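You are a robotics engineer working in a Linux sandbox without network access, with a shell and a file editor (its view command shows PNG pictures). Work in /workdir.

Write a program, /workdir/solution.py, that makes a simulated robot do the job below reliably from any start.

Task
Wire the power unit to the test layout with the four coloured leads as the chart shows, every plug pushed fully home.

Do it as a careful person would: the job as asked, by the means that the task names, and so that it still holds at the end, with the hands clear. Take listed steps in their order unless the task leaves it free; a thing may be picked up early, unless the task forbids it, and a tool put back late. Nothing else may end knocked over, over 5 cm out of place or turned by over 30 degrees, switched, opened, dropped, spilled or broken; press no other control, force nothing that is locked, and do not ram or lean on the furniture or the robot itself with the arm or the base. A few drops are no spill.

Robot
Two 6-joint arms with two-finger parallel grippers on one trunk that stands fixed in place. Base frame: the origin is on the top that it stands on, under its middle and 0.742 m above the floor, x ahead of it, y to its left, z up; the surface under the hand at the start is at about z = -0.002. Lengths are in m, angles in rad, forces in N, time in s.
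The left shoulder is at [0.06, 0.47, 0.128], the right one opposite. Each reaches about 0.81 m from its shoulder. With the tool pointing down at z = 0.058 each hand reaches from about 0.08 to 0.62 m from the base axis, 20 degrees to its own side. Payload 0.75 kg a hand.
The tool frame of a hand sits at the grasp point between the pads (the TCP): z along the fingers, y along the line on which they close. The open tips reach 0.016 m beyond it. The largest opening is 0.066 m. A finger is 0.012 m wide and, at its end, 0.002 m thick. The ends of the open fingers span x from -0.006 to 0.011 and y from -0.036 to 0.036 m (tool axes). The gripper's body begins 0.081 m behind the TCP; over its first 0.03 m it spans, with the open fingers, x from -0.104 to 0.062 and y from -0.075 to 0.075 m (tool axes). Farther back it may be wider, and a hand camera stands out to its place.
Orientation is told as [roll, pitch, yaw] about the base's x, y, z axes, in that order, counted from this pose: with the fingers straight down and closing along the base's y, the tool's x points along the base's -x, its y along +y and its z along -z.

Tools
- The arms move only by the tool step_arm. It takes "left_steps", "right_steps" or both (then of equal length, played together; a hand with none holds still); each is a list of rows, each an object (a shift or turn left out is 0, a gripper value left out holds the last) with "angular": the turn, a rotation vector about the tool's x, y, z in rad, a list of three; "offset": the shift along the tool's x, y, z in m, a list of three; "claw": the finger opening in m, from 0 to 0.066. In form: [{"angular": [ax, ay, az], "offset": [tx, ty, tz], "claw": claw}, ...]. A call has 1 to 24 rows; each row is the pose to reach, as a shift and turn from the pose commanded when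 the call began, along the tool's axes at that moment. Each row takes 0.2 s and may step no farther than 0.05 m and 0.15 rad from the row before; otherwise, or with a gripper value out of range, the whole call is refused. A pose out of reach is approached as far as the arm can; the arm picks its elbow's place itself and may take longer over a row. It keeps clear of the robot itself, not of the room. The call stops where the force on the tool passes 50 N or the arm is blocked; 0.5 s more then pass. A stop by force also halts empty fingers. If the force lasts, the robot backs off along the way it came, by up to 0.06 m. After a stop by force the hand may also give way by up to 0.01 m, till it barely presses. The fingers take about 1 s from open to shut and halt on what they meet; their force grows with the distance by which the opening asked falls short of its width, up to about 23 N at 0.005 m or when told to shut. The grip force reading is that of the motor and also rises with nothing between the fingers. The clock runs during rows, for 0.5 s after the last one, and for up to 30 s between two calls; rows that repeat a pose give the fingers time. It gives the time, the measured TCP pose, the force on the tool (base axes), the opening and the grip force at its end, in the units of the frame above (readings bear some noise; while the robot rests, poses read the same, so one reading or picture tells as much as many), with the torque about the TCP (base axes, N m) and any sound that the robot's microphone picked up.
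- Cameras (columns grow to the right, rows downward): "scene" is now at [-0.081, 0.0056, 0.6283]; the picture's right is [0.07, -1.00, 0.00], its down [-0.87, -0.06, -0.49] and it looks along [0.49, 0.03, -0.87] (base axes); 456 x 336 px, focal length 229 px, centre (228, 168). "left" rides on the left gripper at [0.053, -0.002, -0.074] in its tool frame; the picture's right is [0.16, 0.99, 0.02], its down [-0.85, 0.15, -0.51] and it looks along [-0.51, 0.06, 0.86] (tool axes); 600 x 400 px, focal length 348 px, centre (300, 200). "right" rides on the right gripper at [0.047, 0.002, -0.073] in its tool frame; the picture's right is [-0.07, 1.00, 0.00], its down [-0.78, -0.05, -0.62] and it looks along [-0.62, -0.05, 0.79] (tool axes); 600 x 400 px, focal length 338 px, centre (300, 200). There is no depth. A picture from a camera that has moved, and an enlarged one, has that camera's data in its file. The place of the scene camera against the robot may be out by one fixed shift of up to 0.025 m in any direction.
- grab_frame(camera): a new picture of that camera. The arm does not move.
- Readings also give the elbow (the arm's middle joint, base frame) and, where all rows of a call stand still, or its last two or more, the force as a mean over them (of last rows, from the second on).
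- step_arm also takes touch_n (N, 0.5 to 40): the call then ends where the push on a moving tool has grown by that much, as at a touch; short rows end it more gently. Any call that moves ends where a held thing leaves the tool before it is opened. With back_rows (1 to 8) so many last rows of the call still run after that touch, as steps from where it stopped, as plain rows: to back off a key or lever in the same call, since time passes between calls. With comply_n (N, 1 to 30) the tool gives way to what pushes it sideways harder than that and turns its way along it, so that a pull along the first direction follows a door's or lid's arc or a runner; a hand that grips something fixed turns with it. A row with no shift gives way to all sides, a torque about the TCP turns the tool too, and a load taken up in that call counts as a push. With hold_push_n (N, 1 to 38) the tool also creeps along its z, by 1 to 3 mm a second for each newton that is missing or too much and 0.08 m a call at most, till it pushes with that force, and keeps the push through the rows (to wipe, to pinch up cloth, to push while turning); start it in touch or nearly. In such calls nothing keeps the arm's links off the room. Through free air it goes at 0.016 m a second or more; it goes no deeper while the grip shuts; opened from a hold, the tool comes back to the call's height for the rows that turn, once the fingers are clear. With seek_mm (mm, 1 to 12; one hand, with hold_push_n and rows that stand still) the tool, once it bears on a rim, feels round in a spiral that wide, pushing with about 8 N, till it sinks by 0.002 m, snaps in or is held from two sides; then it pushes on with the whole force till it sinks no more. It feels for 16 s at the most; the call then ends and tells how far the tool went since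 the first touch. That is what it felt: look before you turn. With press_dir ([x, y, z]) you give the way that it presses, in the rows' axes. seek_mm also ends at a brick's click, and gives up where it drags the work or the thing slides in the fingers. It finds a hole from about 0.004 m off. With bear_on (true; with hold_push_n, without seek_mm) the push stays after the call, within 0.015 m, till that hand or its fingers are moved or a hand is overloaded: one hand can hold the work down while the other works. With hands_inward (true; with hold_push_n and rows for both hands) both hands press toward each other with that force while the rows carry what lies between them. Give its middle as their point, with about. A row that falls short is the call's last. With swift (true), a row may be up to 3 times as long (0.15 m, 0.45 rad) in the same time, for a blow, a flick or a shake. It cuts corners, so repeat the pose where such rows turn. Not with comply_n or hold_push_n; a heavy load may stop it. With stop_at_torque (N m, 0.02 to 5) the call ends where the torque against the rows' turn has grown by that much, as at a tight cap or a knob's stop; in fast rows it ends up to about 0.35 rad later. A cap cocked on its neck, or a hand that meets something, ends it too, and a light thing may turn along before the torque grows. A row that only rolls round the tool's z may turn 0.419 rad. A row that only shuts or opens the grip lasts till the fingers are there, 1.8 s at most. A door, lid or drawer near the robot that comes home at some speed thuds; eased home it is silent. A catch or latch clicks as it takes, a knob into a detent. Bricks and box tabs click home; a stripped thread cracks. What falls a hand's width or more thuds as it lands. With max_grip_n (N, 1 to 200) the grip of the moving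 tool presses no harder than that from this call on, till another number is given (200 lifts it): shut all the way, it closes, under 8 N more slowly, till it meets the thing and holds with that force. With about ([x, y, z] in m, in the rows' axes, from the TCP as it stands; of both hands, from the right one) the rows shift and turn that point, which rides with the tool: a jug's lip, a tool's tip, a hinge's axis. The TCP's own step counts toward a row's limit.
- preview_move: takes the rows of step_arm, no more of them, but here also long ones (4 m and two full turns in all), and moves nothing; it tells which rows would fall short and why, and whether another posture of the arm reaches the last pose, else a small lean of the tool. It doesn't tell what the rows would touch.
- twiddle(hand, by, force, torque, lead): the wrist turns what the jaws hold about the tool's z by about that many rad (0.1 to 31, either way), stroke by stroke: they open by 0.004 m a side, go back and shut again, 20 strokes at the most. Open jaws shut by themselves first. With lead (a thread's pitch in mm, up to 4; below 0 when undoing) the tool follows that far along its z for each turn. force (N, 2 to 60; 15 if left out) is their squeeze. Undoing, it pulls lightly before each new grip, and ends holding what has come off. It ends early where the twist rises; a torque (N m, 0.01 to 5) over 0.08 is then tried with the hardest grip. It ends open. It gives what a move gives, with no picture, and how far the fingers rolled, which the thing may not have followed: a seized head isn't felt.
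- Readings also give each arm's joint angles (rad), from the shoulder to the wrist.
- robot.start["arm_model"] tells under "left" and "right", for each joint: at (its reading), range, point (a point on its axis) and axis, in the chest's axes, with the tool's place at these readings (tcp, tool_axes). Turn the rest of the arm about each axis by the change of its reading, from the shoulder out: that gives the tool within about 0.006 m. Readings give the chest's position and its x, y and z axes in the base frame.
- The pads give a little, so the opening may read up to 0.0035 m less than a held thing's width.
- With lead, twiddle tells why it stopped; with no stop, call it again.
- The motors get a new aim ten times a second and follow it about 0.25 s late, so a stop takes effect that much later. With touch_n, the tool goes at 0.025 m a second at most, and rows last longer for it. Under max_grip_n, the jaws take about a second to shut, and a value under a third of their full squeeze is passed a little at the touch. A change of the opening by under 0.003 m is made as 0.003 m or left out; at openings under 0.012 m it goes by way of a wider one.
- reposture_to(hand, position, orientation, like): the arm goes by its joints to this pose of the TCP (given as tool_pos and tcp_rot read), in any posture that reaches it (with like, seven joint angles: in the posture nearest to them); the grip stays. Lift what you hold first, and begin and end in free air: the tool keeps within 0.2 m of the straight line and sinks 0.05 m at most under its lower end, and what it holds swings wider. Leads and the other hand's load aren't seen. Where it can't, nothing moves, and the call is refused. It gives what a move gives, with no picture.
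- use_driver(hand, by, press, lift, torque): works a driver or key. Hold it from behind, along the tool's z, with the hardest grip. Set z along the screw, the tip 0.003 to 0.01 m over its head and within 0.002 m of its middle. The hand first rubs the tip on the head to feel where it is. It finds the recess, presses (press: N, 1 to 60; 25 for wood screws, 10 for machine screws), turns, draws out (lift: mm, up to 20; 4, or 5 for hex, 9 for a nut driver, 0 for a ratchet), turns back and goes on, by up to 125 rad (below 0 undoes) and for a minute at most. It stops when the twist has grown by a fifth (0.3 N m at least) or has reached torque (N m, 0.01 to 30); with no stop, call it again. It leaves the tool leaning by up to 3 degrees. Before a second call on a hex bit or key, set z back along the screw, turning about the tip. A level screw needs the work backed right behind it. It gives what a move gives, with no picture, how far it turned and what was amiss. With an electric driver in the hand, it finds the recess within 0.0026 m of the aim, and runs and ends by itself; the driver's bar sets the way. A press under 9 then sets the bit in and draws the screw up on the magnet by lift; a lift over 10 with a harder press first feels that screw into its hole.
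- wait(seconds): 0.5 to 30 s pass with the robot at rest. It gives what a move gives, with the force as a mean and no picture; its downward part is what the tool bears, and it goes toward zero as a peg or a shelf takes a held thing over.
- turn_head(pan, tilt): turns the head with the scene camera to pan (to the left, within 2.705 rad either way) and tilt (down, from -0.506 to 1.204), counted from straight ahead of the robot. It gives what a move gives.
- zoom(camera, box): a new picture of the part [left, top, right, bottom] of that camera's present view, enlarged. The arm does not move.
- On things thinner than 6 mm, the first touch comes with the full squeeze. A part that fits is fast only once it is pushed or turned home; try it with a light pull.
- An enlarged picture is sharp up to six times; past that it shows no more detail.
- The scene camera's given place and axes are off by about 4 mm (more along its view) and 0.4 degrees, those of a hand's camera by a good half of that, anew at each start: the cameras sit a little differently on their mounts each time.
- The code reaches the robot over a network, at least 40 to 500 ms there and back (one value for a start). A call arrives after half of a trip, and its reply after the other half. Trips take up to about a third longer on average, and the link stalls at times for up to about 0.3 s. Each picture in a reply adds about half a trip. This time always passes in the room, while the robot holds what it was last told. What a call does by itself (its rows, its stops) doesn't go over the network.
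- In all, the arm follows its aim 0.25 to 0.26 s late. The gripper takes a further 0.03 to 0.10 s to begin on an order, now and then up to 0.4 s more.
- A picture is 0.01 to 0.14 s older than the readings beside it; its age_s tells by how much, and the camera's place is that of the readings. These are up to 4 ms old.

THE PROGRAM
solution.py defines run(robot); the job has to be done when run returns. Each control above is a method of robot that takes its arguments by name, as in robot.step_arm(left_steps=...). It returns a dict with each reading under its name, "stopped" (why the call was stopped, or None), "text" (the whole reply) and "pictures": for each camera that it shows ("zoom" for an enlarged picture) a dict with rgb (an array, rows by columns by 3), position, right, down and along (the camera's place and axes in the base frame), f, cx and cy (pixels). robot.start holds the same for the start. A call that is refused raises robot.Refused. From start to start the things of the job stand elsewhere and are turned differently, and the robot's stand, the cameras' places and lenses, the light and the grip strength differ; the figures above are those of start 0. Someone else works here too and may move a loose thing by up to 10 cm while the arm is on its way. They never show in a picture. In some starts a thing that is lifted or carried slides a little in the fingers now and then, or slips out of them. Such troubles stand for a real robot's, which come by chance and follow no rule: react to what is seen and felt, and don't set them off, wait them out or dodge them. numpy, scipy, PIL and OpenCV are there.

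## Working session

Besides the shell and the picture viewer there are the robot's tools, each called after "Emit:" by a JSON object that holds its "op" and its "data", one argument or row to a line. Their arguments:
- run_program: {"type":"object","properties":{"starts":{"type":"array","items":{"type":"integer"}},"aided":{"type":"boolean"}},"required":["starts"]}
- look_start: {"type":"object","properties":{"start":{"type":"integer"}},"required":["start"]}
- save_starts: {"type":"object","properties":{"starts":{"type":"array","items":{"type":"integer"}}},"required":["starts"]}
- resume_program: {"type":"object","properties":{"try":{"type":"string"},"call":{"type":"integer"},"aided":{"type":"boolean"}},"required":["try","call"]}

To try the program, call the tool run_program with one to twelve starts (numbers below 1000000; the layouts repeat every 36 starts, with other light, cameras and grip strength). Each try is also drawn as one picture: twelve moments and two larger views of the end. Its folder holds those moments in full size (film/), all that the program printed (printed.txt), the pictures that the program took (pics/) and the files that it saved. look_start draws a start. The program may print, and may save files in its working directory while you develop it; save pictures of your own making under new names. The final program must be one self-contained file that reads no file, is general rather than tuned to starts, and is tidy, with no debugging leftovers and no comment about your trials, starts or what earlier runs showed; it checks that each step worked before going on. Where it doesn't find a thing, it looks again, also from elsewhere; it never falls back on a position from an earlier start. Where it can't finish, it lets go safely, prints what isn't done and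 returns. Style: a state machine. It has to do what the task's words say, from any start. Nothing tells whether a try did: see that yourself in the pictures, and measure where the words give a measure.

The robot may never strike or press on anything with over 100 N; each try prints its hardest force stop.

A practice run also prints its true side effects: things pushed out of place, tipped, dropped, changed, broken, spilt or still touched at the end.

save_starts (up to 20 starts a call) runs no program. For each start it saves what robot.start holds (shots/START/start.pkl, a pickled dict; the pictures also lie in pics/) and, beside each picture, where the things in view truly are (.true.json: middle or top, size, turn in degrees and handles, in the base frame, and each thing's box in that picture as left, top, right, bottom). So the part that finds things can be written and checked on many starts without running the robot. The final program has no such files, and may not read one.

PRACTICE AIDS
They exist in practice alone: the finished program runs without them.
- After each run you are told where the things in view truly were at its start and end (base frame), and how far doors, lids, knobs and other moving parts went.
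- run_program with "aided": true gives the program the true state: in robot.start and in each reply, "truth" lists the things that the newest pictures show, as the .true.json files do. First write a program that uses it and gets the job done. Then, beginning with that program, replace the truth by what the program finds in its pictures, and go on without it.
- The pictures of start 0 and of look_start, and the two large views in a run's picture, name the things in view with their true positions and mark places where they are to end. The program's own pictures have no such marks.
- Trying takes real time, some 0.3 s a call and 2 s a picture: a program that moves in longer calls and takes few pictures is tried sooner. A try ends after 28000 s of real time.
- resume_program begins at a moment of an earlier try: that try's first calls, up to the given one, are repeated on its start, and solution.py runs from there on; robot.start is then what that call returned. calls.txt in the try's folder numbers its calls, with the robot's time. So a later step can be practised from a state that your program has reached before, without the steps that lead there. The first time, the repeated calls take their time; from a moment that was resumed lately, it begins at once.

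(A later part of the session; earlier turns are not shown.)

```bash
cd /workdir && cat dev/src/70_job.py
```

```text
# ---------------------------------------------------------------- the job

@dataclass(eq=False)
class Connection:
    """One end of a lead and the socket that the chart gives it."""

    colour: str
    unit: str
    socket: Pose
    side: int               # 1 for the unit on the left, -1 for the one on the right
    fetcher: Arm            # the arm that is to pick the plug up next
    arm: Arm                # the arm that reaches the socket
    tilts: list             # and the tilts of its fingers that will do
    home: bool = False
    attempts: int = 0


class Job:
    """The state machine. Each state is a method that does one step, checks it and returns the next state."""

    MOST_ROUNDS = 22
    SEARCH = (0, 0, 0.0018, -0.0018)

    def __init__(self, robot):
        self.robot = robot
        self.arms = [Arm(robot, "left"), Arm(robot, "right")]
        self.room = Room(self.arms)
        self.arm = self.arms[1]
        self.pictures, self.panels, self.calibrated, self.connections = [], [], False, []
        self.widths, self.heights, self.face_error = [], [], {arm: 0.0 for arm in self.arms}
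        self.loose, self.cords, self.doubtful, self.inspected = [], {}, [], False
        self.task = self.plug = self.grasp = self.held = self.hole = self.drag = None
        self.rounds = self.idle = self.misses = 0

    def run(self):
        state = self.begin_round
        while state:
            try:
                note("==", state.__name__, self.arm.name, self.task and (self.task.colour, self.task.unit))
                state = state()
            except (Setback, self.robot.Refused) as trouble:
                print(f"{state.__name__}: {trouble}")
                state = self.begin_round if state == self.let_go else self.let_go

    # ---- helpers

    @property
    def width(self):
        return np.median(self.widths) if self.widths else 0.0125

    @property
    def open_connections(self):
        return [task for task in self.connections if not task.home]

    @property
    def other_cords(self):
        return np.vstack([cord for colour, cord in self.cords.items() if colour != self.task.colour])

    @property
    def seated(self):
        """The task's plug as it sits when it is home."""
        socket = self.task.socket
        return Plug(self.task.colour, socket.shifted(-Plug.FACE * self.width * socket.R[:, 0]), self.width)

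    @property
    def tip(self):
        """The held pin's tip in tool axes."""
        return self.held.outer([Plug.TIP * self.width, 0, 0])

    def park(self, arm):
        if np.linalg.norm(arm.pose.p - arm.parked.p) > 0.04:
            self.room.go(arm, arm.parked)

    def use(self, arm):
        """Clears the bench of the other arm and opens this one's fingers out of its camera's way."""
        for each in self.arms:
            if each.adrift:
                each.anchor()
        self.arm = self.arms[arm is self.arms[0]]
        self.park(self.arm)
        self.arm = arm
        if not self.room.allows(arm, arm.pose, WIDE_OPEN, 0.003):
            self.park(arm)
        arm.grip(WIDE_OPEN)

    def mark(self, home):
        self.task.home = home
        self.room.plugs = [Block(task.socket, (-0.04, 0, 0), (0, 0, 0), 0.012)
                           for task in self.connections if task.home]

    def take(self):
        """Lowers the open fingers round the plug and shuts them."""
        arm, grasp = self.arm, self.grasp
        self.inspected = False
        for height, tries in ((0.015, 2), (0.007, 1), (0.0, 2)):
            arm.settle(GRIP, grasp.pose(self.plug, height), tries)
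        arm.grip(0.0)
        note("   shut", arm.width, arm.force)
        if not 0.6 * self.width < arm.width < 1.3 * self.width:
            raise Setback(f"the fingers did not close on the {self.task.colour} plug")
        self.held = Pose.putting([grasp.along, 0, 0], GRIP, hand_axes(grasp.about, grasp.tilt).T)
        self.misses = 0

    def in_hand(self):
        return Plug(self.task.colour, self.arm.pose @ self.held, self.width)

    def look_at_hand(self):
        """Measures anew how the plug sits in the fingers. Gives the picture, or None if it can't be told."""
        if self.arm.width < 0.6 * self.width:
            raise Setback(f"the {self.task.colour} plug has slipped out of the fingers")
        guess = self.in_hand()
        picture = self.arm.zoom(guess.point(0.3), 0.064)
        guesses = [guess.changed(np.array([x, 0, 0, 0, pitch, 0, 0]))
                   for x, pitch in product((0, 0.006, -0.006), (0, 0.35, -0.35))]
        plug = best_fit(guesses, picture, HELD, 0.75)
        note("   held", say(Plug(plug.colour, Pose(picture.tool.outer(GRIP), picture.tool.R @ FINGERS_DOWN).inverse() @ plug.pose, plug.width, plug.match)))
        if plug.match < 0.5:
            return None
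        self.held = picture.tool.inverse() @ plug.pose
        return picture

    def plugging_pose(self, tip):
        """The hand's pose with the held plug in line with its socket and the pin's tip at a place."""
        plug = Pose.putting([Plug.TIP * self.width, 0, 0], tip, self.task.socket.R)
        return plug @ self.held.inverse()

    def fit_to_plug_in(self):
        along, _, over = self.held.inner(GRIP)
        tilt = np.arctan2(self.held.R[2, 0], -self.held.R[0, 0])
        by_edges = self.arm.width > self.width - (0.0007 if self.grasp.roll else 0.0)
        return (-0.0115 < along < 0.005 and over < 0.0045 and 0.12 < tilt < 0.7 and not by_edges
                and self.room.allows(self.arm, self.seated.pose @ self.held.inverse(), self.arm.width, 0.0))

    def within_cord(self, place, length):
        """Whether so much cord reaches from the lead's other end to a place; a loose end just follows."""
        return all(np.linalg.norm(place - task.socket.p) < length
                   for task in self.connections if task.home and task.colour == self.task.colour)

    def free_spots(self, start):
        """Places on the bench for the task's plug, the best first: free, near, and handy for its arm."""
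        spots = np.array(list(product(np.arange(0.14, 0.37, 0.015), np.arange(-0.4, 0.46, 0.015),
                                      [self.room.bench + self.width / 2])))
        space = np.min([block.distance(spots) - 0.04 for block in self.room.furniture + self.room.stands]
                       + [cdist(spots, self.other_cords).min(1, initial=1.0)], axis=0)
        reach = np.linalg.norm((spots - self.task.arm.chain.points[1])[:, :2], axis=1)
        cost = (np.linalg.norm(spots - start, axis=1) + 4 * abs(reach - np.clip(reach, 0.28, 0.48))
                - 10 * np.minimum(space, 0.035))
        return [spots[k] for k in np.argsort(cost) if space[k] > 0.01 and self.within_cord(spots[k], CORD_REACH)]

    def plan_drag(self, place):
        """Where to pinch the task's cord and where to draw it to, so that the plug at this place comes free."""
        pinch = cord_pinch(self.room, self.arm, self.cords[self.task.colour], self.other_cords, place)
        for spot in self.free_spots(place) if pinch else []:
            trail, way = np.linalg.norm(pinch.outer(GRIP) - place), np.linalg.norm(spot - place)
            goal = Pose.putting(GRIP, spot + trail * unit(spot - place) + 0.025 * UP, pinch.R)
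            if (way > 0.05 and self.within_cord(goal.p, CORD_REACH - trail)
                    and self.room.allows(self.arm, goal, 0.024, 0.01)):
                return pinch, goal
        return None

    def look_at_seat(self):
        """The plug that an enlarged picture shows in the task's socket, if any, and whether it is home."""
        seated = self.seated
        guesses = [seated.changed(np.array([x, 0, 0, 0, 0, 0, 0])) for x in (0, -0.005)]
        plug = best_fit(guesses, self.arm.zoom(seated.pose.p, 0.064), SEATED, 0.95)
        note("   seat", plug.colour, (seated.pose.inner(plug.pose.p) * 1000).round(1), round(plug.match, 2))
        return (plug, seated.pose.inner(plug.pose.p)[0] > -0.0025) if plug.match > 0.5 else (None, False)

    # ---- states

    def begin_round(self):
        self.rounds += 1
        if self.rounds > (self.MOST_ROUNDS if self.connections else 8) or self.idle > 7:
            return self.finish
        if len(self.panels) != 2:
            return self.find_units
        if not self.calibrated:
            return self.survey
        if not self.connections:
            return self.read_chart
        if not self.open_connections and not self.inspected:
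            self.inspected = True
            self.doubtful = sorted(self.connections, key=lambda task: (task.arm is not self.arm, task.socket.p[1]))
        if self.doubtful:
            return self.check_socket
        return self.scan_bench if self.open_connections else self.finish

    def find_units(self):
        """Each hand looks along its half of the bench till it has seen a whole row of sockets."""
        self.pictures = []
        for known, (arm, middle) in enumerate(zip(self.arms, (0.27, -0.09))):
            self.use(arm)
            for x, aside in product((0.39, 0.33, 0.45), (0, -0.08, 0.08, -0.16, 0.16)):
                stances = [(yaw * arm.side, tilt, 0, 0.34) for tilt, yaw in product((0.55, 0.4), (0, 0.3, 0.6))]
                if self.room.face(arm, np.array([x, middle + aside, 0.03]), BEYOND, stances):
                    self.pictures.append(arm.look())
                    if len(rough_panels(self.pictures)) > known:
                        break
        self.panels = rough_panels(self.pictures)
        if len(self.panels) != 2:
            raise Setback("the two rows of sockets were not found")
        self.room.furnish(self.panels, doubt=0.02)
        return self.survey

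    def survey(self):
        """Looks at the sockets in widely different postures, which tells the arms' errors and the sockets' places."""
        for arm, own, other in zip(self.arms[::-1], self.panels[::-1], self.panels):
            self.use(arm)
            views = [arm.viewpoint(own.pose.p, sight, own.pose.yaw + yaw, slant - lean, roll, distance)
                     for (sight, lean), yaw, slant, roll, distance in product(
                         ((BETWEEN, 0.64), (BEYOND, 0.28)), (-0.8, -0.4, 0, 0.4, 0.8), (0.65, 0.85, 1.05),
                         (-0.3, 0, 0.3), (0.22, 0.29, 0.37))]
            across = [arm.viewpoint(other.pose.p, BEYOND, other.pose.yaw - yaw * arm.side, tilt, 0, 0.36)
                      for yaw, tilt in product((0.3, 0.6, 0.9), (0.4, 0.7))]
            for poses, count in ((views, 10), (across, 2)):
                for pose in self.room.varied(arm, poses, count, [p.q for p in self.pictures if p.arm is arm]):
                    if self.room.way(arm, pose):
                        self.room.go(arm, pose)
                        self.pictures.append(arm.look())
            bench = [picture.rgb[:60:3, ::3].reshape(-1, 3) for picture in self.pictures if picture.arm is arm]
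            arm.white = np.median(np.vstack(bench), axis=0)
        panels, self.calibrated = calibrate(self.arms, self.pictures, self.panels)
        if not self.calibrated:
            for arm in self.arms:
                arm.errors = np.zeros(12)
            raise Setback("the views of the sockets do not agree yet")
        self.panels = panels
        self.room.furnish(panels)
        self.heights = [self.room.bench]
        keep(self)
        return self.read_chart

    def read_chart(self):
        """Follows each coloured line of the chart to its labels, and finds the sockets that bear the same labels."""
        between = (self.panels[0].sockets[-1] + self.panels[1].sockets[0]) / 2
        sheet = Pose(between + 0.2 * self.panels[0].pose.R[:, 0], self.panels[0].pose.R)
        connections = []
        for arm, panel, name in zip(self.arms, self.panels, ("power unit", "test layout")):
            self.use(arm)
            names, chart, sockets = [[] for _ in panel.sockets], [], None
            for aside, yaw, tilt in ((0.1, 0, 0.7), (0.02, 0.3, 0.55), (0.18, -0.3, 0.7), (0.1, 0.4, 0.4)):
                stances = [(panel.pose.yaw + (yaw + more) * arm.side, tilt - less, 0)
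                           for less, more in product((0, 0.15, 0.3), (0, 0.25, -0.25, 0.5))]
                if self.room.face(arm, panel.pose.p + 0.015 * UP, BEYOND, [(*s, 0.24) for s in stances]):
                    for index, words in enumerate(names):
                        word = socket_label(arm.zoom(panel.sockets[index] + 0.015 * UP, 0.06), panel, index)
                        words += [] if word is None else [word]
                target = sheet.outer([0, aside * arm.side - 0.04, 0.1])
                if self.room.face(arm, target, BETWEEN, [(*s, 0.42) for s in stances]):
                    chart += chart_labels(arm.zoom(target, 0.24), sheet)
                sockets = match_labels(chart, names)
                if sockets:
                    break
            else:
                raise Setback(f"the chart's labels for the {name} could not be read")
            for colour, index in sockets.items():
                socket, other = panel.socket(index), self.arms[arm is self.arms[0]]
                servers = [(each, plugging_tilts(self.room, each, socket)) for each in (arm, other)]
                server, tilts = max(servers, key=lambda option: min(len(option[1]), 2))
                note("serve", colour, server.name, tilts) if len(tilts) < 3 or server is not arm else 0
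                connections.append(Connection(colour, name, socket, arm.side, arm, server, tilts or PLUGGING_TILTS))
        self.connections = connections
        return self.begin_round

    def scan_bench(self):
        """Maps the loose plugs and the cords in one arm's reach, from other places each time."""
        stay = any(task.fetcher is self.arm for task in self.open_connections) and not self.idle
        self.use(self.arm if stay else self.arms[self.arm is self.arms[0]])
        arm, shift = self.arm, (0.025 + 0.01 * self.idle) * heading(2.4 * self.rounds)
        wanted = {task.colour for task in self.open_connections if task.fetcher is arm or self.idle}
        self.loose, self.cords = [], {colour: np.zeros((0, 3)) for colour in LEADS}
        stances = [(yaw * arm.side, tilt, 0, distance)
                   for tilt, distance, yaw in product((-0.45, -0.25, 0), (0.33, 0.28), (0, 0.6, 1.2))]
        for x, y in ((0.3, 0.1), (0.3, 0.3), (0.3, 0.47), (0.14, 0.28), (0.13, 0.1)):
            if not self.room.face(arm, shift + [x, y * arm.side, self.room.bench], BETWEEN, stances):
                continue
            picture = arm.look()
            for colour in LEADS:
                points, thickness = lead_points(picture, self.room, colour)
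                self.cords[colour] = thinned(np.vstack([self.cords[colour], points]), 0.002)
                for spot in plug_spots(points, thickness) if colour in wanted else []:
                    known = [plug for plug in self.loose
                             if plug.colour == colour and np.linalg.norm(plug.pose.p - spot) < 0.035]
                    if np.linalg.norm(spot - picture.camera.p) > 0.48 or any(plug.match > 0.9 for plug in known):
                        continue
                    plug = plug_near(arm.zoom(spot, 0.07), self.room, colour, spot, self.width)
                    note("   spot", colour, spot.round(3), plug and say(plug))
                    if plug and plug.match > max([0.6] + [other.match for other in known]):
                        self.loose = [other for other in self.loose if other not in known] + [plug]
        return self.choose

    def choose(self):
        """Takes the plug nearest the units next, since the cords will cover that strip; else frees one by its cord."""
        arm, options, searching = self.arm, [], self.idle >= 2
        for task in self.open_connections:
            cord = self.cords[task.colour]
            plug = max((plug for plug in self.loose if plug.colour == task.colour),
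                       key=lambda plug: plug.pose.p[1] * task.side, default=None)
            if not (plug and task.fetcher is arm or searching and len(cord)):
                continue
            grasp = best_grasp(self.room, arm, plug, task.tilts) if plug and task.attempts % 4 != 3 else None
            note("   option", task.colour, grasp)
            place = plug.pose.p if plug else cord[np.argmax(cord[:, 1] * task.side)]
            away = -task.socket.inner(place)[0]
            can_wait = away > 0.06 and (grasp is None or task.arm is not arm)
            options.append(((task.attempts // 4 + can_wait, away), task, plug, grasp, place))
        for _, self.task, self.plug, self.grasp, place in sorted(options, key=lambda option: option[0]):
            self.drag = None if self.grasp else self.plan_drag(place)
            if self.grasp or self.drag:
                self.idle = 0
                self.task.attempts += 1
                return self.approach if self.grasp else self.drag_clear
            self.task.attempts += self.task.attempts % 4 == 3
        self.idle += 1
        return self.begin_round

    def approach(self):
        """Comes down over the plug in two stages; the two views tell its height and that it has stayed put."""
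        arm, grasp, plug, pictures = self.arm, self.grasp, self.plug, []
        arm.grip(grasp.opening)
        for distance, leans in ((0.175, (-0.35, -0.2, 0.25, 0)), (0.13, (0, 0.1, -0.1))):
            stances = [(plug.pose.yaw + grasp.about, grasp.tilt + lean, grasp.roll, distance) for lean in leans]
            if not self.room.face(arm, plug.pose.p, AT_TIPS, stances, 0.005):
                self.room.go(arm, grasp.pose(plug, 0.025))
            pictures.append(arm.zoom(plug.pose.p, 0.066))
            before, plug = plug, plug_near(pictures[-1], self.room, plug.colour, plug.pose.p, self.width)
            note("   seen", plug and say(plug))
            if not plug or plug.match < 0.6:
                raise Setback(f"the {before.colour} plug is no longer where it was")
            if plug.pose.steps_to(before.pose, 0.012, 0.25) > 1 or not grasp.has_room(plug):
                self.loose = [plug]
                return self.choose
        self.plug = plug.fitted(pictures, LYING)
        note("   both", say(self.plug), "bench", round(self.room.bench, 4))
        if self.plug.match < 0.55:
            raise Setback(f"the two views of the {plug.colour} plug disagree")
        if self.plug.match > 0.85:
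            self.widths.append(self.plug.width)
            self.heights.append(self.plug.pose.p[2] - self.plug.width / 2)
            self.room.bench = np.median(self.heights)
        return self.pick_up

    def pick_up(self):
        self.take()
        self.room.go(self.arm, self.grasp.pose(self.plug, LIFT))
        fit = self.look_at_hand() and self.arm is self.task.arm and self.fit_to_plug_in()
        return self.line_up if fit else self.lay_down

    def lay_down(self):
        """Lays the held plug in a free place, turned so that it can be taken well."""
        arm, now = self.arm, self.in_hand().pose
        yaws = (now.yaw - np.clip(now.yaw, -0.5, 0.5), self.task.side, 0.0)
        for spot, yaw in product(self.free_spots(now.p), yaws):
            pose = Pose.level(spot + 0.002 * UP, yaw) @ self.held.inverse()
            if all(self.room.allows(arm, pose.shifted(height * UP), 0.024, 0.005) for height in (0, LIFT)):
                note("   lay at", spot, yaw)
                self.room.go(arm, pose.shifted(LIFT * UP))
                self.room.go(arm, pose.shifted(0.012 * UP))
                arm.settle(GRIP, pose)
                self.task.fetcher = self.task.arm
                break
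        return self.let_go

    def drag_clear(self):
        """Pinches the cord and draws the plug that trails on it to a free place."""
        arm, (pinch, goal) = self.arm, self.drag
        note("   drag", pinch.p, goal.p)
        self.inspected = False
        arm.grip(0.018)
        for height in (LIFT, 0.02):
            self.room.go(arm, pinch.shifted(height * UP))
        for height in (0.008, 0.002, 0.0, -0.002, -0.004):
            arm.settle(GRIP, pinch.shifted(height * UP))
            if arm.force[2] > 3:
                break
        arm.grip(0.0)
        note("   shut", arm.width, arm.force)
        if not 0.0008 < arm.width < 0.006:
            raise Setback(f"the fingers did not close on the {self.task.colour} cord")
        self.room.go(arm, pinch.shifted(0.03 * UP))
        self.room.go(arm, goal)
        return self.let_go

    def line_up(self):
        """Holds the plug just before its socket and measures both in one picture."""
        arm, socket = self.arm, self.task.socket
        face = socket.shifted(self.face_error[arm] * socket.R[:, 0])
        above = self.plugging_pose(face.outer([-0.018, 0, 0.035]))
        if not self.misses and self.room.way(arm, above):
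            self.room.go(arm, above)
        for _ in range(3):
            expected = self.held
            self.room.go(arm, self.plugging_pose(face.outer([-0.014, 0, 0])))
            arm.settle(self.tip, self.plugging_pose(face.outer([-0.012, 0, 0])))
            picture = self.look_at_hand()
            if not picture or not self.fit_to_plug_in():
                break
            hole = find_hole(picture, face)
            if expected.steps_to(self.held, 0.004, 0.05) == 1:
                self.hole = face if hole is None else Pose(hole, socket.R)
                return self.enter
        return self.withdraw

    def enter(self):
        """Eases the pin into the hole; after two misses it tries a little higher and lower."""
        self.arm.heard = ""
        for depth, tries in ((-0.007, 1), (-0.0035, 2), (-0.001, 2), (0.0015, 1)):
            self.arm.settle(self.tip, self.plugging_pose(self.hole.outer([depth, 0, self.SEARCH[self.misses]])), tries)
        return self.push_home

    def push_home(self):
        """Pushes ever harder till the plug snaps in, and once more; backs out if it meets the panel or jams."""
        arm, hole, places, snapped = self.arm, self.hole, [], False
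        pin = (Plug.TIP - Plug.FACE) * self.width
        stages = [(force, 0.001) for force in range(4, 13, 2)] + [(12, lead / 1000) for lead in range(4, 29, 3)]
        for _ in arm.press(self.tip, hole.R[:, 0], stages):
            places.append(hole.inner(arm.pose.outer(self.tip)))
            note("     push", stages[len(places) - 1], (places[-1] * 1000).round(1), (arm.force @ hole.R).round(0), arm.heard)
            stuck = len(places) > 5 and places[-1][0] - places[-6][0] < 0.0004
            astray = np.linalg.norm(places[-1][1:]) > 0.004 or places[-1][0] > pin + 0.005
            if snapped or stuck or astray or np.linalg.norm(arm.force) > 40:
                break
            snapped = "snap" in arm.heard
        arm.relax()
        short = pin - hole.inner(self.in_hand().point(Plug.TIP))[0] if self.look_at_hand() else np.nan
        note("   PUSHED", self.misses, "snap" in arm.heard, (hole.inner(self.in_hand().point(Plug.FACE)) * 1000).round(1), round(self.face_error[arm] * 1000, 1))
        if abs(short) < 0.003:
            self.face_error[arm] -= 0.4 * short
        if "snap" in arm.heard or short < 0.002:
            return self.release
        self.misses += 1
        for goal in [arm.pose.shifted(-back * hole.R[:, 0]) for back in (0.005, 0.01, 0.016)]:
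            arm.settle(self.tip, goal)
        return self.line_up if self.misses < len(self.SEARCH) else self.withdraw

    def withdraw(self):
        self.arm.settle(GRIP, self.arm.pose.shifted(0.025 * UP))
        return self.lay_down

    def release(self):
        """Lets go, lifts the hand off and checks that the plug is home."""
        arm = self.arm
        arm.grip(Grasp.opening)
        for _ in range(2):
            arm.settle(GRIP, arm.pose.shifted(self.hole.R @ [-0.005, 0, 0.02]))
        self.mark(self.look_at_seat()[1])
        if not self.task.home:
            self.doubtful.append(self.task)
        return self.begin_round

    def let_go(self):
        """Sets down whatever the hand holds and lifts it clear."""
        arm = self.arm
        arm.relax()
        height = arm.pose.outer(GRIP)[2] - self.room.bench
        if self.task and np.linalg.norm(self.task.socket.p - arm.pose.outer(GRIP)) < 0.032:
            self.doubtful.append(self.task)
        elif arm.opening == 0 and arm.width > 0.0008:
            lower = (arm.pose.shifted(-drop * UP) for drop in np.arange(height - 0.012, 0.005, -0.01))
            with suppress(Setback, StopIteration):
                self.room.go(arm, next(pose for pose in lower if self.room.way(arm, pose)))
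        arm.grip(arm.opening or min(arm.width + 0.012, WIDE_OPEN))
        rise = self.room.bench + LIFT - arm.pose.outer(GRIP)[2]
        if rise > 0.01:
            arm.settle(GRIP, arm.pose.shifted(rise * UP))
        return self.begin_round

    def check_socket(self):
        """Looks whether a plug is home, stands out of its socket or is not in it."""
        task = self.task = self.doubtful.pop(0)
        self.use(task.arm)
        plug = None
        for yaw, tilt in ((0, 0.1), (0.5, 0.3), (-0.5, 0.3)):
            stances = [(task.socket.yaw + yaw + more * task.arm.side, tilt, 0, 0.19) for more in (0, 0.3, 0.6)]
            if self.room.face(task.arm, self.seated.pose.p, BEYOND, stances, 0.008):
                plug, home = self.look_at_seat()
                self.mark(home)
                if home:
                    return self.check_socket if self.doubtful else self.begin_round
        self.plug, self.grasp = plug, Grasp(tilt=task.tilts[0])
        return self.take_again if plug else self.begin_round

    def take_again(self):
        """Grips a plug that stands out of its socket, to push it the rest of the way."""
        self.arm.grip(self.grasp.opening)
        self.room.go(self.arm, self.grasp.pose(self.plug, 0.028))
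        self.take()
        self.hole, self.arm.heard = self.task.socket, ""
        self.look_at_hand()
        return self.push_home

    def finish(self):
        for arm in (self.arm, self.arms[self.arm is self.arms[0]]):
            try:
                arm.grip(arm.opening or 0.024)
                self.park(arm)
            except (Setback, self.robot.Refused) as trouble:
                print(f"parking: {trouble}")
        if not self.connections:
            print("Not done: the sockets or the chart could not be made out, so no lead is plugged in.")
        for task in self.open_connections:
            print(f"Not done: the {task.colour} lead is not plugged into the {task.unit}.")
        if self.connections and not self.open_connections:
            print("All four leads are wired as the chart shows.")
        return None


def run(robot):
    Job(robot).run()
```

```bash
cd /workdir && cat dev/src/30_rings.py dev/src/32_panels.py dev/src/40_room.py
```

```text
# ---------------------------------------------------------------- sockets

def sample(image, pixels):
    return ndimage.map_coordinates(image, [pixels[..., 1], pixels[..., 0]], order=1, mode="nearest")


def ellipse_through(points):
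    """Centre, the matrix that maps the unit circle on the ellipse, and the points' relative misfit."""
    centre, size, angle = cv2.fitEllipse(points.astype(np.float32))
    shape = turn([0, 0, np.radians(angle)])[:2, :2] * np.maximum(np.nan_to_num(size), 0.1) / 2
    radii = np.linalg.norm(np.linalg.solve(shape, (points - centre).T), axis=0)
    return np.array(centre), shape, radii - 1


def find_rings(picture):
    """Sockets: whole light rings with a small dark hole. Gives centre and long radius in pixels."""
    grey = cv2.GaussianBlur(cv2.cvtColor(picture.rgb, cv2.COLOR_RGB2GRAY).astype(np.float32), (0, 0), 0.6)
    angles = np.linspace(0, 2 * np.pi, 36, endpoint=False)
    circle = np.column_stack([np.cos(angles), np.sin(angles)])
    radii = np.linspace(0.7, 1.3, 25)
    rings = []
    for level in range(40, 220, 15):
        contours, tree = cv2.findContours((grey > level).astype(np.uint8), cv2.RETR_CCOMP, cv2.CHAIN_APPROX_NONE)
        for k, contour in enumerate(contours):
            if tree[0, k, 2] < 0 or not 22 <= len(contour) <= 700:
                continue
            centre, shape, misfit = ellipse_through(contour[:, 0].astype(float))
            if not misfit.std() < 0.09 or any(np.linalg.norm(centre - c) < r for c, r in rings):
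                continue
            shape = shape * (1 + 0.5 / np.linalg.norm(shape, axis=0))
            spokes = circle @ shape.T
            profile = sample(grey, centre + spokes[:, None] * radii[:, None])
            light, dark = np.median(profile[:, 0]), np.median(profile[:, -1])
            middle = (light + dark) / 2
            if light < 1.35 * dark + 5 or profile[:, 0].min() < middle or sample(grey, centre[None])[0] > middle:
                continue
            falling = np.minimum.accumulate(profile, axis=1)
            edge = np.array([np.interp(-middle, -row, radii) for row in falling])
            centre, shape, misfit = ellipse_through(centre + spokes * edge[:, None])
            inner = sample(grey, centre + 0.56 * circle @ shape.T)
            if misfit.std() < 0.02 and inner.min() > 0.9 * middle and np.median(inner) > (light + middle) / 2:
                rings.append((centre, np.linalg.norm(shape, axis=0).max()))
    return rings


class Panel:
    """A unit's front with four sockets in a level row. Its x axis points into the sockets."""

    def __init__(self, values):
        self.values = np.array(values)
        self.pose, self.spacing = Pose.level(values[:3], values[3]), values[4]
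        self.sockets = self.pose.outer(np.outer([1.5, 0.5, -0.5, -1.5], [0, self.spacing, 0]))

    def socket(self, index):
        return Pose(self.sockets[index], self.pose.R)


def front_grid(pose, left, right, top, bottom, step):
    """Points on a pose's y-z plane, laid out as one sees them when looking along its x."""
    y, z = np.meshgrid(np.arange(left, right, -step), np.arange(top, bottom, -step))
    return pose.outer(np.stack([np.zeros_like(y), y, z], -1))


def find_hole(picture, socket):
    """The middle of the dark hole near a socket's expected pose, or None where something hides it."""
    grid = front_grid(socket, 0.011, -0.011, 0.011, -0.011, 0.0001)
    grey = cv2.cvtColor(picture.colours_at(grid), cv2.COLOR_RGB2GRAY)
    pattern = 255 * (np.hypot(*np.mgrid[-45:46, -45:46]) > 31).astype(np.uint8)
    _, score, _, (column, row) = cv2.minMaxLoc(cv2.matchTemplate(grey, pattern, cv2.TM_CCOEFF_NORMED))
    note("   hole", round(score, 2), (socket.inner(grid[row + 45, column + 45]) * 1000).round(1))
    return grid[row + 45, column + 45] if score > 0.6 else None


def find_rows(picture):
    """Whole rows of sockets in a picture: a rough Panel and the sockets' pixels for each."""
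    if len(picture.rings) < 4:
        return []
    pixels, radii = (np.array(part) for part in zip(*picture.rings))
    rays = picture.rays(pixels)
    ranges = RING_RADIUS * picture.f / radii / (rays @ picture.camera.R[:, 2])
    places = picture.on_plane(pixels, picture.camera.p + np.median(rays[:, 2] * ranges) * UP, UP)
    order, rows = np.argsort(-places[:, 1]), []
    for first in range(len(order) - 3):
        four = order[first:first + 4]
        steps = np.diff(places[four], axis=0)
        step = steps.mean(0)
        if 0.04 < np.linalg.norm(step) < 0.085 and abs(steps - step).max() < 0.012:
            values = [*places[four].mean(0), np.arctan2(step[0], -step[1]), np.linalg.norm(step)]
            rows.append((Panel(values), pixels[four]))
    return rows


def rough_panels(pictures):
    """The different panels that these pictures show, from left to right."""
    panels = []
    for picture in pictures:
        for panel, _ in find_rows(picture):
            if all(np.linalg.norm(panel.pose.p - known.pose.p) > 0.2 for known in panels):
                panels.append(panel)
    return sorted(panels, key=lambda panel: -panel.pose.p[1])


def calibrate(arms, pictures, panels):
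    """Fits both arms' errors and both panels to all sightings of the sockets.

    Gives the panels, and whether enough sightings agree with the fit.
    """
    spread = np.tile(np.repeat([0.01, 0.04, 0.003, 0.004], 3), 2)

    def adopt(values):
        arms[0].errors, arms[1].errors = values[:12], values[12:24]
        return [Panel(values[24:29]), Panel(values[29:])]

    def misfits(values):
        sockets = np.vstack([panel.sockets for panel in adopt(values)])
        return np.concatenate([(picture.project(sockets[which]) - pixels).ravel() / picture.f
                               for picture, which, pixels in sightings])

    def residuals(values):
        return np.r_[misfits(values) / 0.001, values[:24] / spread, (values[26] - values[31]) / 0.001]

    sightings = []
    for picture in pictures:
        for row, pixels in find_rows(picture):
            nearest = np.argmin([np.linalg.norm(row.pose.p - panel.pose.p) for panel in panels])
            sightings.append((picture, 4 * nearest + np.arange(4), pixels))
    values = np.concatenate([arm.errors for arm in arms] + [panel.values for panel in panels])
    for gate in (0.03, 0.01, 0.01):
        values = least_squares(residuals, values, loss="soft_l1", x_scale=0.01, max_nfev=40).x
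        misfit = np.median(abs(misfits(values)))
        sockets, sightings = np.vstack([panel.sockets for panel in adopt(values)]), []
        for picture in pictures:
            pixels = np.array([centre for centre, _ in picture.rings]).reshape(-1, 2)
            which, seen = np.nonzero(cdist(picture.project(sockets), pixels) < gate * picture.f)
            sightings.append((picture, which, pixels[seen]))
    counts = [sum(len(which) for picture, which, _ in sightings if picture.arm is arm) for arm in arms]
    note("CAL", misfit, counts, values[24:])
    return adopt(values), misfit < 0.0008 and min(counts) >= 28


# ---------------------------------------------------------------- free space

@dataclass
class Block:
    """A box with rounded edges that the arms keep out of."""

    pose: Pose
    low: tuple
    high: tuple
    rounding: float = 0.0

    def distance(self, points):
        local = self.pose.inner(points)
        return np.linalg.norm(local - np.clip(local, self.low, self.high), axis=-1) - self.rounding


def hand_spheres(arm, opening):
    """Spheres (x, y, z, radius in tool axes) that enclose the fingers, the gripper and its cameras."""
    finger = [(0.007, 0.001, 0.015, 0.001), (-0.003, 0.001, 0.015, 0.001),
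              (0.009, 0.004, 0.0, 0.004), (-0.006, 0.004, 0.0, 0.004),
              (0.012, 0.008, -0.02, 0.008), (-0.009, 0.008, -0.02, 0.008),
              (0.014, 0.012, -0.04, 0.013), (-0.012, 0.012, -0.04, 0.013),
              (0.01, 0.018, -0.066, 0.022), (-0.01, 0.018, -0.066, 0.022)]
    spheres = [(x, side * (y + opening / 2), z, radius) for x, y, z, radius in finger for side in (1, -1)]
    spheres += [(0, 0.05, -0.108, 0.03), (0, -0.05, -0.108, 0.03), (0, 0, -0.12, 0.042), (0, 0, -0.17, 0.045),
                (-0.072, 0, -0.112, 0.036), (*(arm.mount.p + [0.004, 0, -0.012]), 0.026)]
    return np.array(spheres)


def arm_spheres(arm, q, opening):
    """Centres and radii of spheres round the whole arm; the upper arm's three come last."""
    tool, points, _ = arm.chain.links(q + arm.errors[:6])
    shoulder, elbow, wrist = points[[1, 2, 4]]
    corner = shoulder + 0.3 * (np.cos(q[1]) * UP + np.sin(q[1]) * unit((wrist - shoulder) * [1, 1, 0]))
    links = [wrist, (2 * wrist + elbow) / 3, (wrist + 2 * elbow) / 3, elbow,
             corner, (2 * corner + shoulder) / 3, (corner + 2 * shoulder) / 3]
    hand = hand_spheres(arm, opening)
    return np.vstack([tool.outer(hand[:, :3]), links]), np.r_[hand[:, 3], [0.05, 0.05, 0.05, 0.06, 0.03, 0.04, 0.04]]


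class Room:
    """What stands round the robot, and ways for the arms that keep clear of it."""

    def __init__(self, arms):
        self.arms, self.bench = arms, 0.0
        origin = Pose.level([0, 0, 0])
        self.stands = [Block(origin, (0, 0, -1), (0, 0, 1), 0.05)]
        for arm in arms:
            foot = Pose.level(arm.chain.points[1] * [1, 1, 0])
            self.stands.append(Block(foot, (-0.2, 0, -1), (0, 0, 0.08), 0.085))
        self.furniture = [Block(origin, (0.3, -1, -1), (1, 1, 0.1)), Block(origin, (-1, 0.56, -1), (1, 1, 1))]
        self.plugs = []

    def furnish(self, panels, doubt=0.0):
        """Places the two units, what stands on and behind them, and the wall beside them, nearer by `doubt`."""
        self.bench = np.mean([panel.pose.p[2] for panel in panels]) - SOCKET_HEIGHT
        self.furniture = []
        for panel, ends in zip(panels, ((-2.4, 2.4), (-3.4, 2.65))):
            right, left = panel.spacing * np.array(ends)
            self.furniture += [Block(panel.pose, (0, right, -1), (1, left, 0.042)),
                               Block(panel.pose, (0.05, right, -1), (1, left, 0.1)),
                               Block(panel.pose, (0.12, -1, -1), (1, 1, 0.24))]
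        self.furniture.append(Block(panels[0].pose, (-1, 0.333 - doubt, -1), (1, 1, 1)))

    def clearance(self, arm, q, opening, planning=False):
        """The arm's least distance from anything, its joints' limits too; below zero where it cannot be.

        For planning ahead the other arm counts as parked.
        """
        centres, radii = arm_spheres(arm, q, opening)
        other = self.arms[arm is self.arms[0]]
        others, sizes = arm_spheres(other, other.joints_for(other.parked) if planning else other.q, WIDE_OPEN)
        gaps = [block.distance(centres) - radii for block in self.furniture + self.plugs]
        gaps += [block.distance(centres[:-3]) - radii[:-3] for block in self.stands]
        gaps += [cdist(others, centres) - sizes[:, None] - radii - 0.03,
                 cdist(centres[-3:], centres[:-6]) - radii[-3:, None] - radii[:-6],
                 centres[:, 2] - radii - self.bench + 0.008,
                 0.3 * (np.r_[q - arm.chain.limits[:, 0], arm.chain.limits[:, 1] - q, q[[2, 4]] - 0.25] - 0.04)]
        return min(gap.min() for gap in gaps)

    def allows(self, arm, pose, opening, margin):
        return self.clearance(arm, arm.joints_for(pose), opening, planning=True) >= margin

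    def leg(self, arm, start, end, straight):
        """Joint angles from start to end, the fingertips on a line if straight; None if that is not free."""
        first, last = arm.pose_at(start).outer(GRIP), arm.pose_at(end).outer(GRIP)
        margin = min(0.012, self.clearance(arm, start, arm.width), self.clearance(arm, end, arm.width)) - 0.002
        count = int(max(abs(end - start).max() / 0.11, np.linalg.norm(last - first) / 0.025)) + 2
        path = [start]
        for part in np.linspace(0, 1, count + 1)[1:]:
            q = start + part * (end - start)
            if straight:
                q = arm.joints_for(Pose.putting(GRIP, first + part * (last - first), arm.pose_at(q).R))
            if abs(q - path[-1]).max() > 0.35 or self.clearance(arm, q, arm.width) < margin:
                return None
            path.append(q)
        return path[1:]

    def way(self, arm, pose):
        """A free way to the pose: direct, else over the top, else by the open space before the arm."""
        here, middle = arm.pose, np.array([0.24, 0.17 * arm.side, self.bench + 0.13])
        above = [end.shifted(max(0.0, middle[2] - end.p[2]) * UP) for end in (here, pose)]
        routes = [[], above[:1], above[1:], above]
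        for shift in ([0, 0, 0], [0, -0.1 * arm.side, 0.05], [0.07, 0.1 * arm.side, 0.1]):
            ready = Pose(middle + shift, hand_axes(0, 0))
            routes += [[ready], [above[0], ready], [ready, above[1]], [above[0], ready, above[1]]]
        for straight, stops in product((True, False), routes):
            corners = [arm.q] + [arm.joints_for(stop) for stop in stops + [pose]]
            if all(self.clearance(arm, q, arm.width) > -0.003 for q in corners[1:]):
                legs = [self.leg(arm, a, b, straight) for a, b in zip(corners, corners[1:])]
                if all(legs):
                    return sum(legs, [])
        return None

    def go(self, arm, pose):
        path = self.way(arm, pose)
        if path is None:
            raise Setback(f"no free way for the {arm.name} arm")
        arm.follow(path)
        arm.learn_friction()
        if np.linalg.norm(arm.pose.p - pose.p) > 0.025:
            raise Setback(f"the {arm.name} arm fell short of its goal")

    def varied(self, arm, poses, count, known):
        """So many of the free poses, as unlike each other and the known postures as can be, in a short tour."""
        free = [(pose, arm.joints_for(pose)) for pose in poses if self.allows(arm, pose, arm.width, 0.025)]
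        chosen, tour, last = [], [], arm.q
        while free and len(chosen) < count:
            apart = cdist([q for _, q in free], [arm.q] + known + [q for _, q in chosen]).min(1)
            chosen.append(free.pop(apart.argmax()))
        while chosen:
            pose, last = chosen.pop(cdist([last], [q for _, q in chosen]).argmin())
            tour.append(pose)
        return tour

    def face(self, arm, target, sight, stances, margin=0.015):
        """Points the camera at the target from the first free stance: (yaw, tilt, roll, distance)."""
        for stance in stances:
            pose = arm.viewpoint(target, sight, *stance)
            if self.allows(arm, pose, arm.width, margin) and self.way(arm, pose):
                self.go(arm, pose)
                return True
        return False
```

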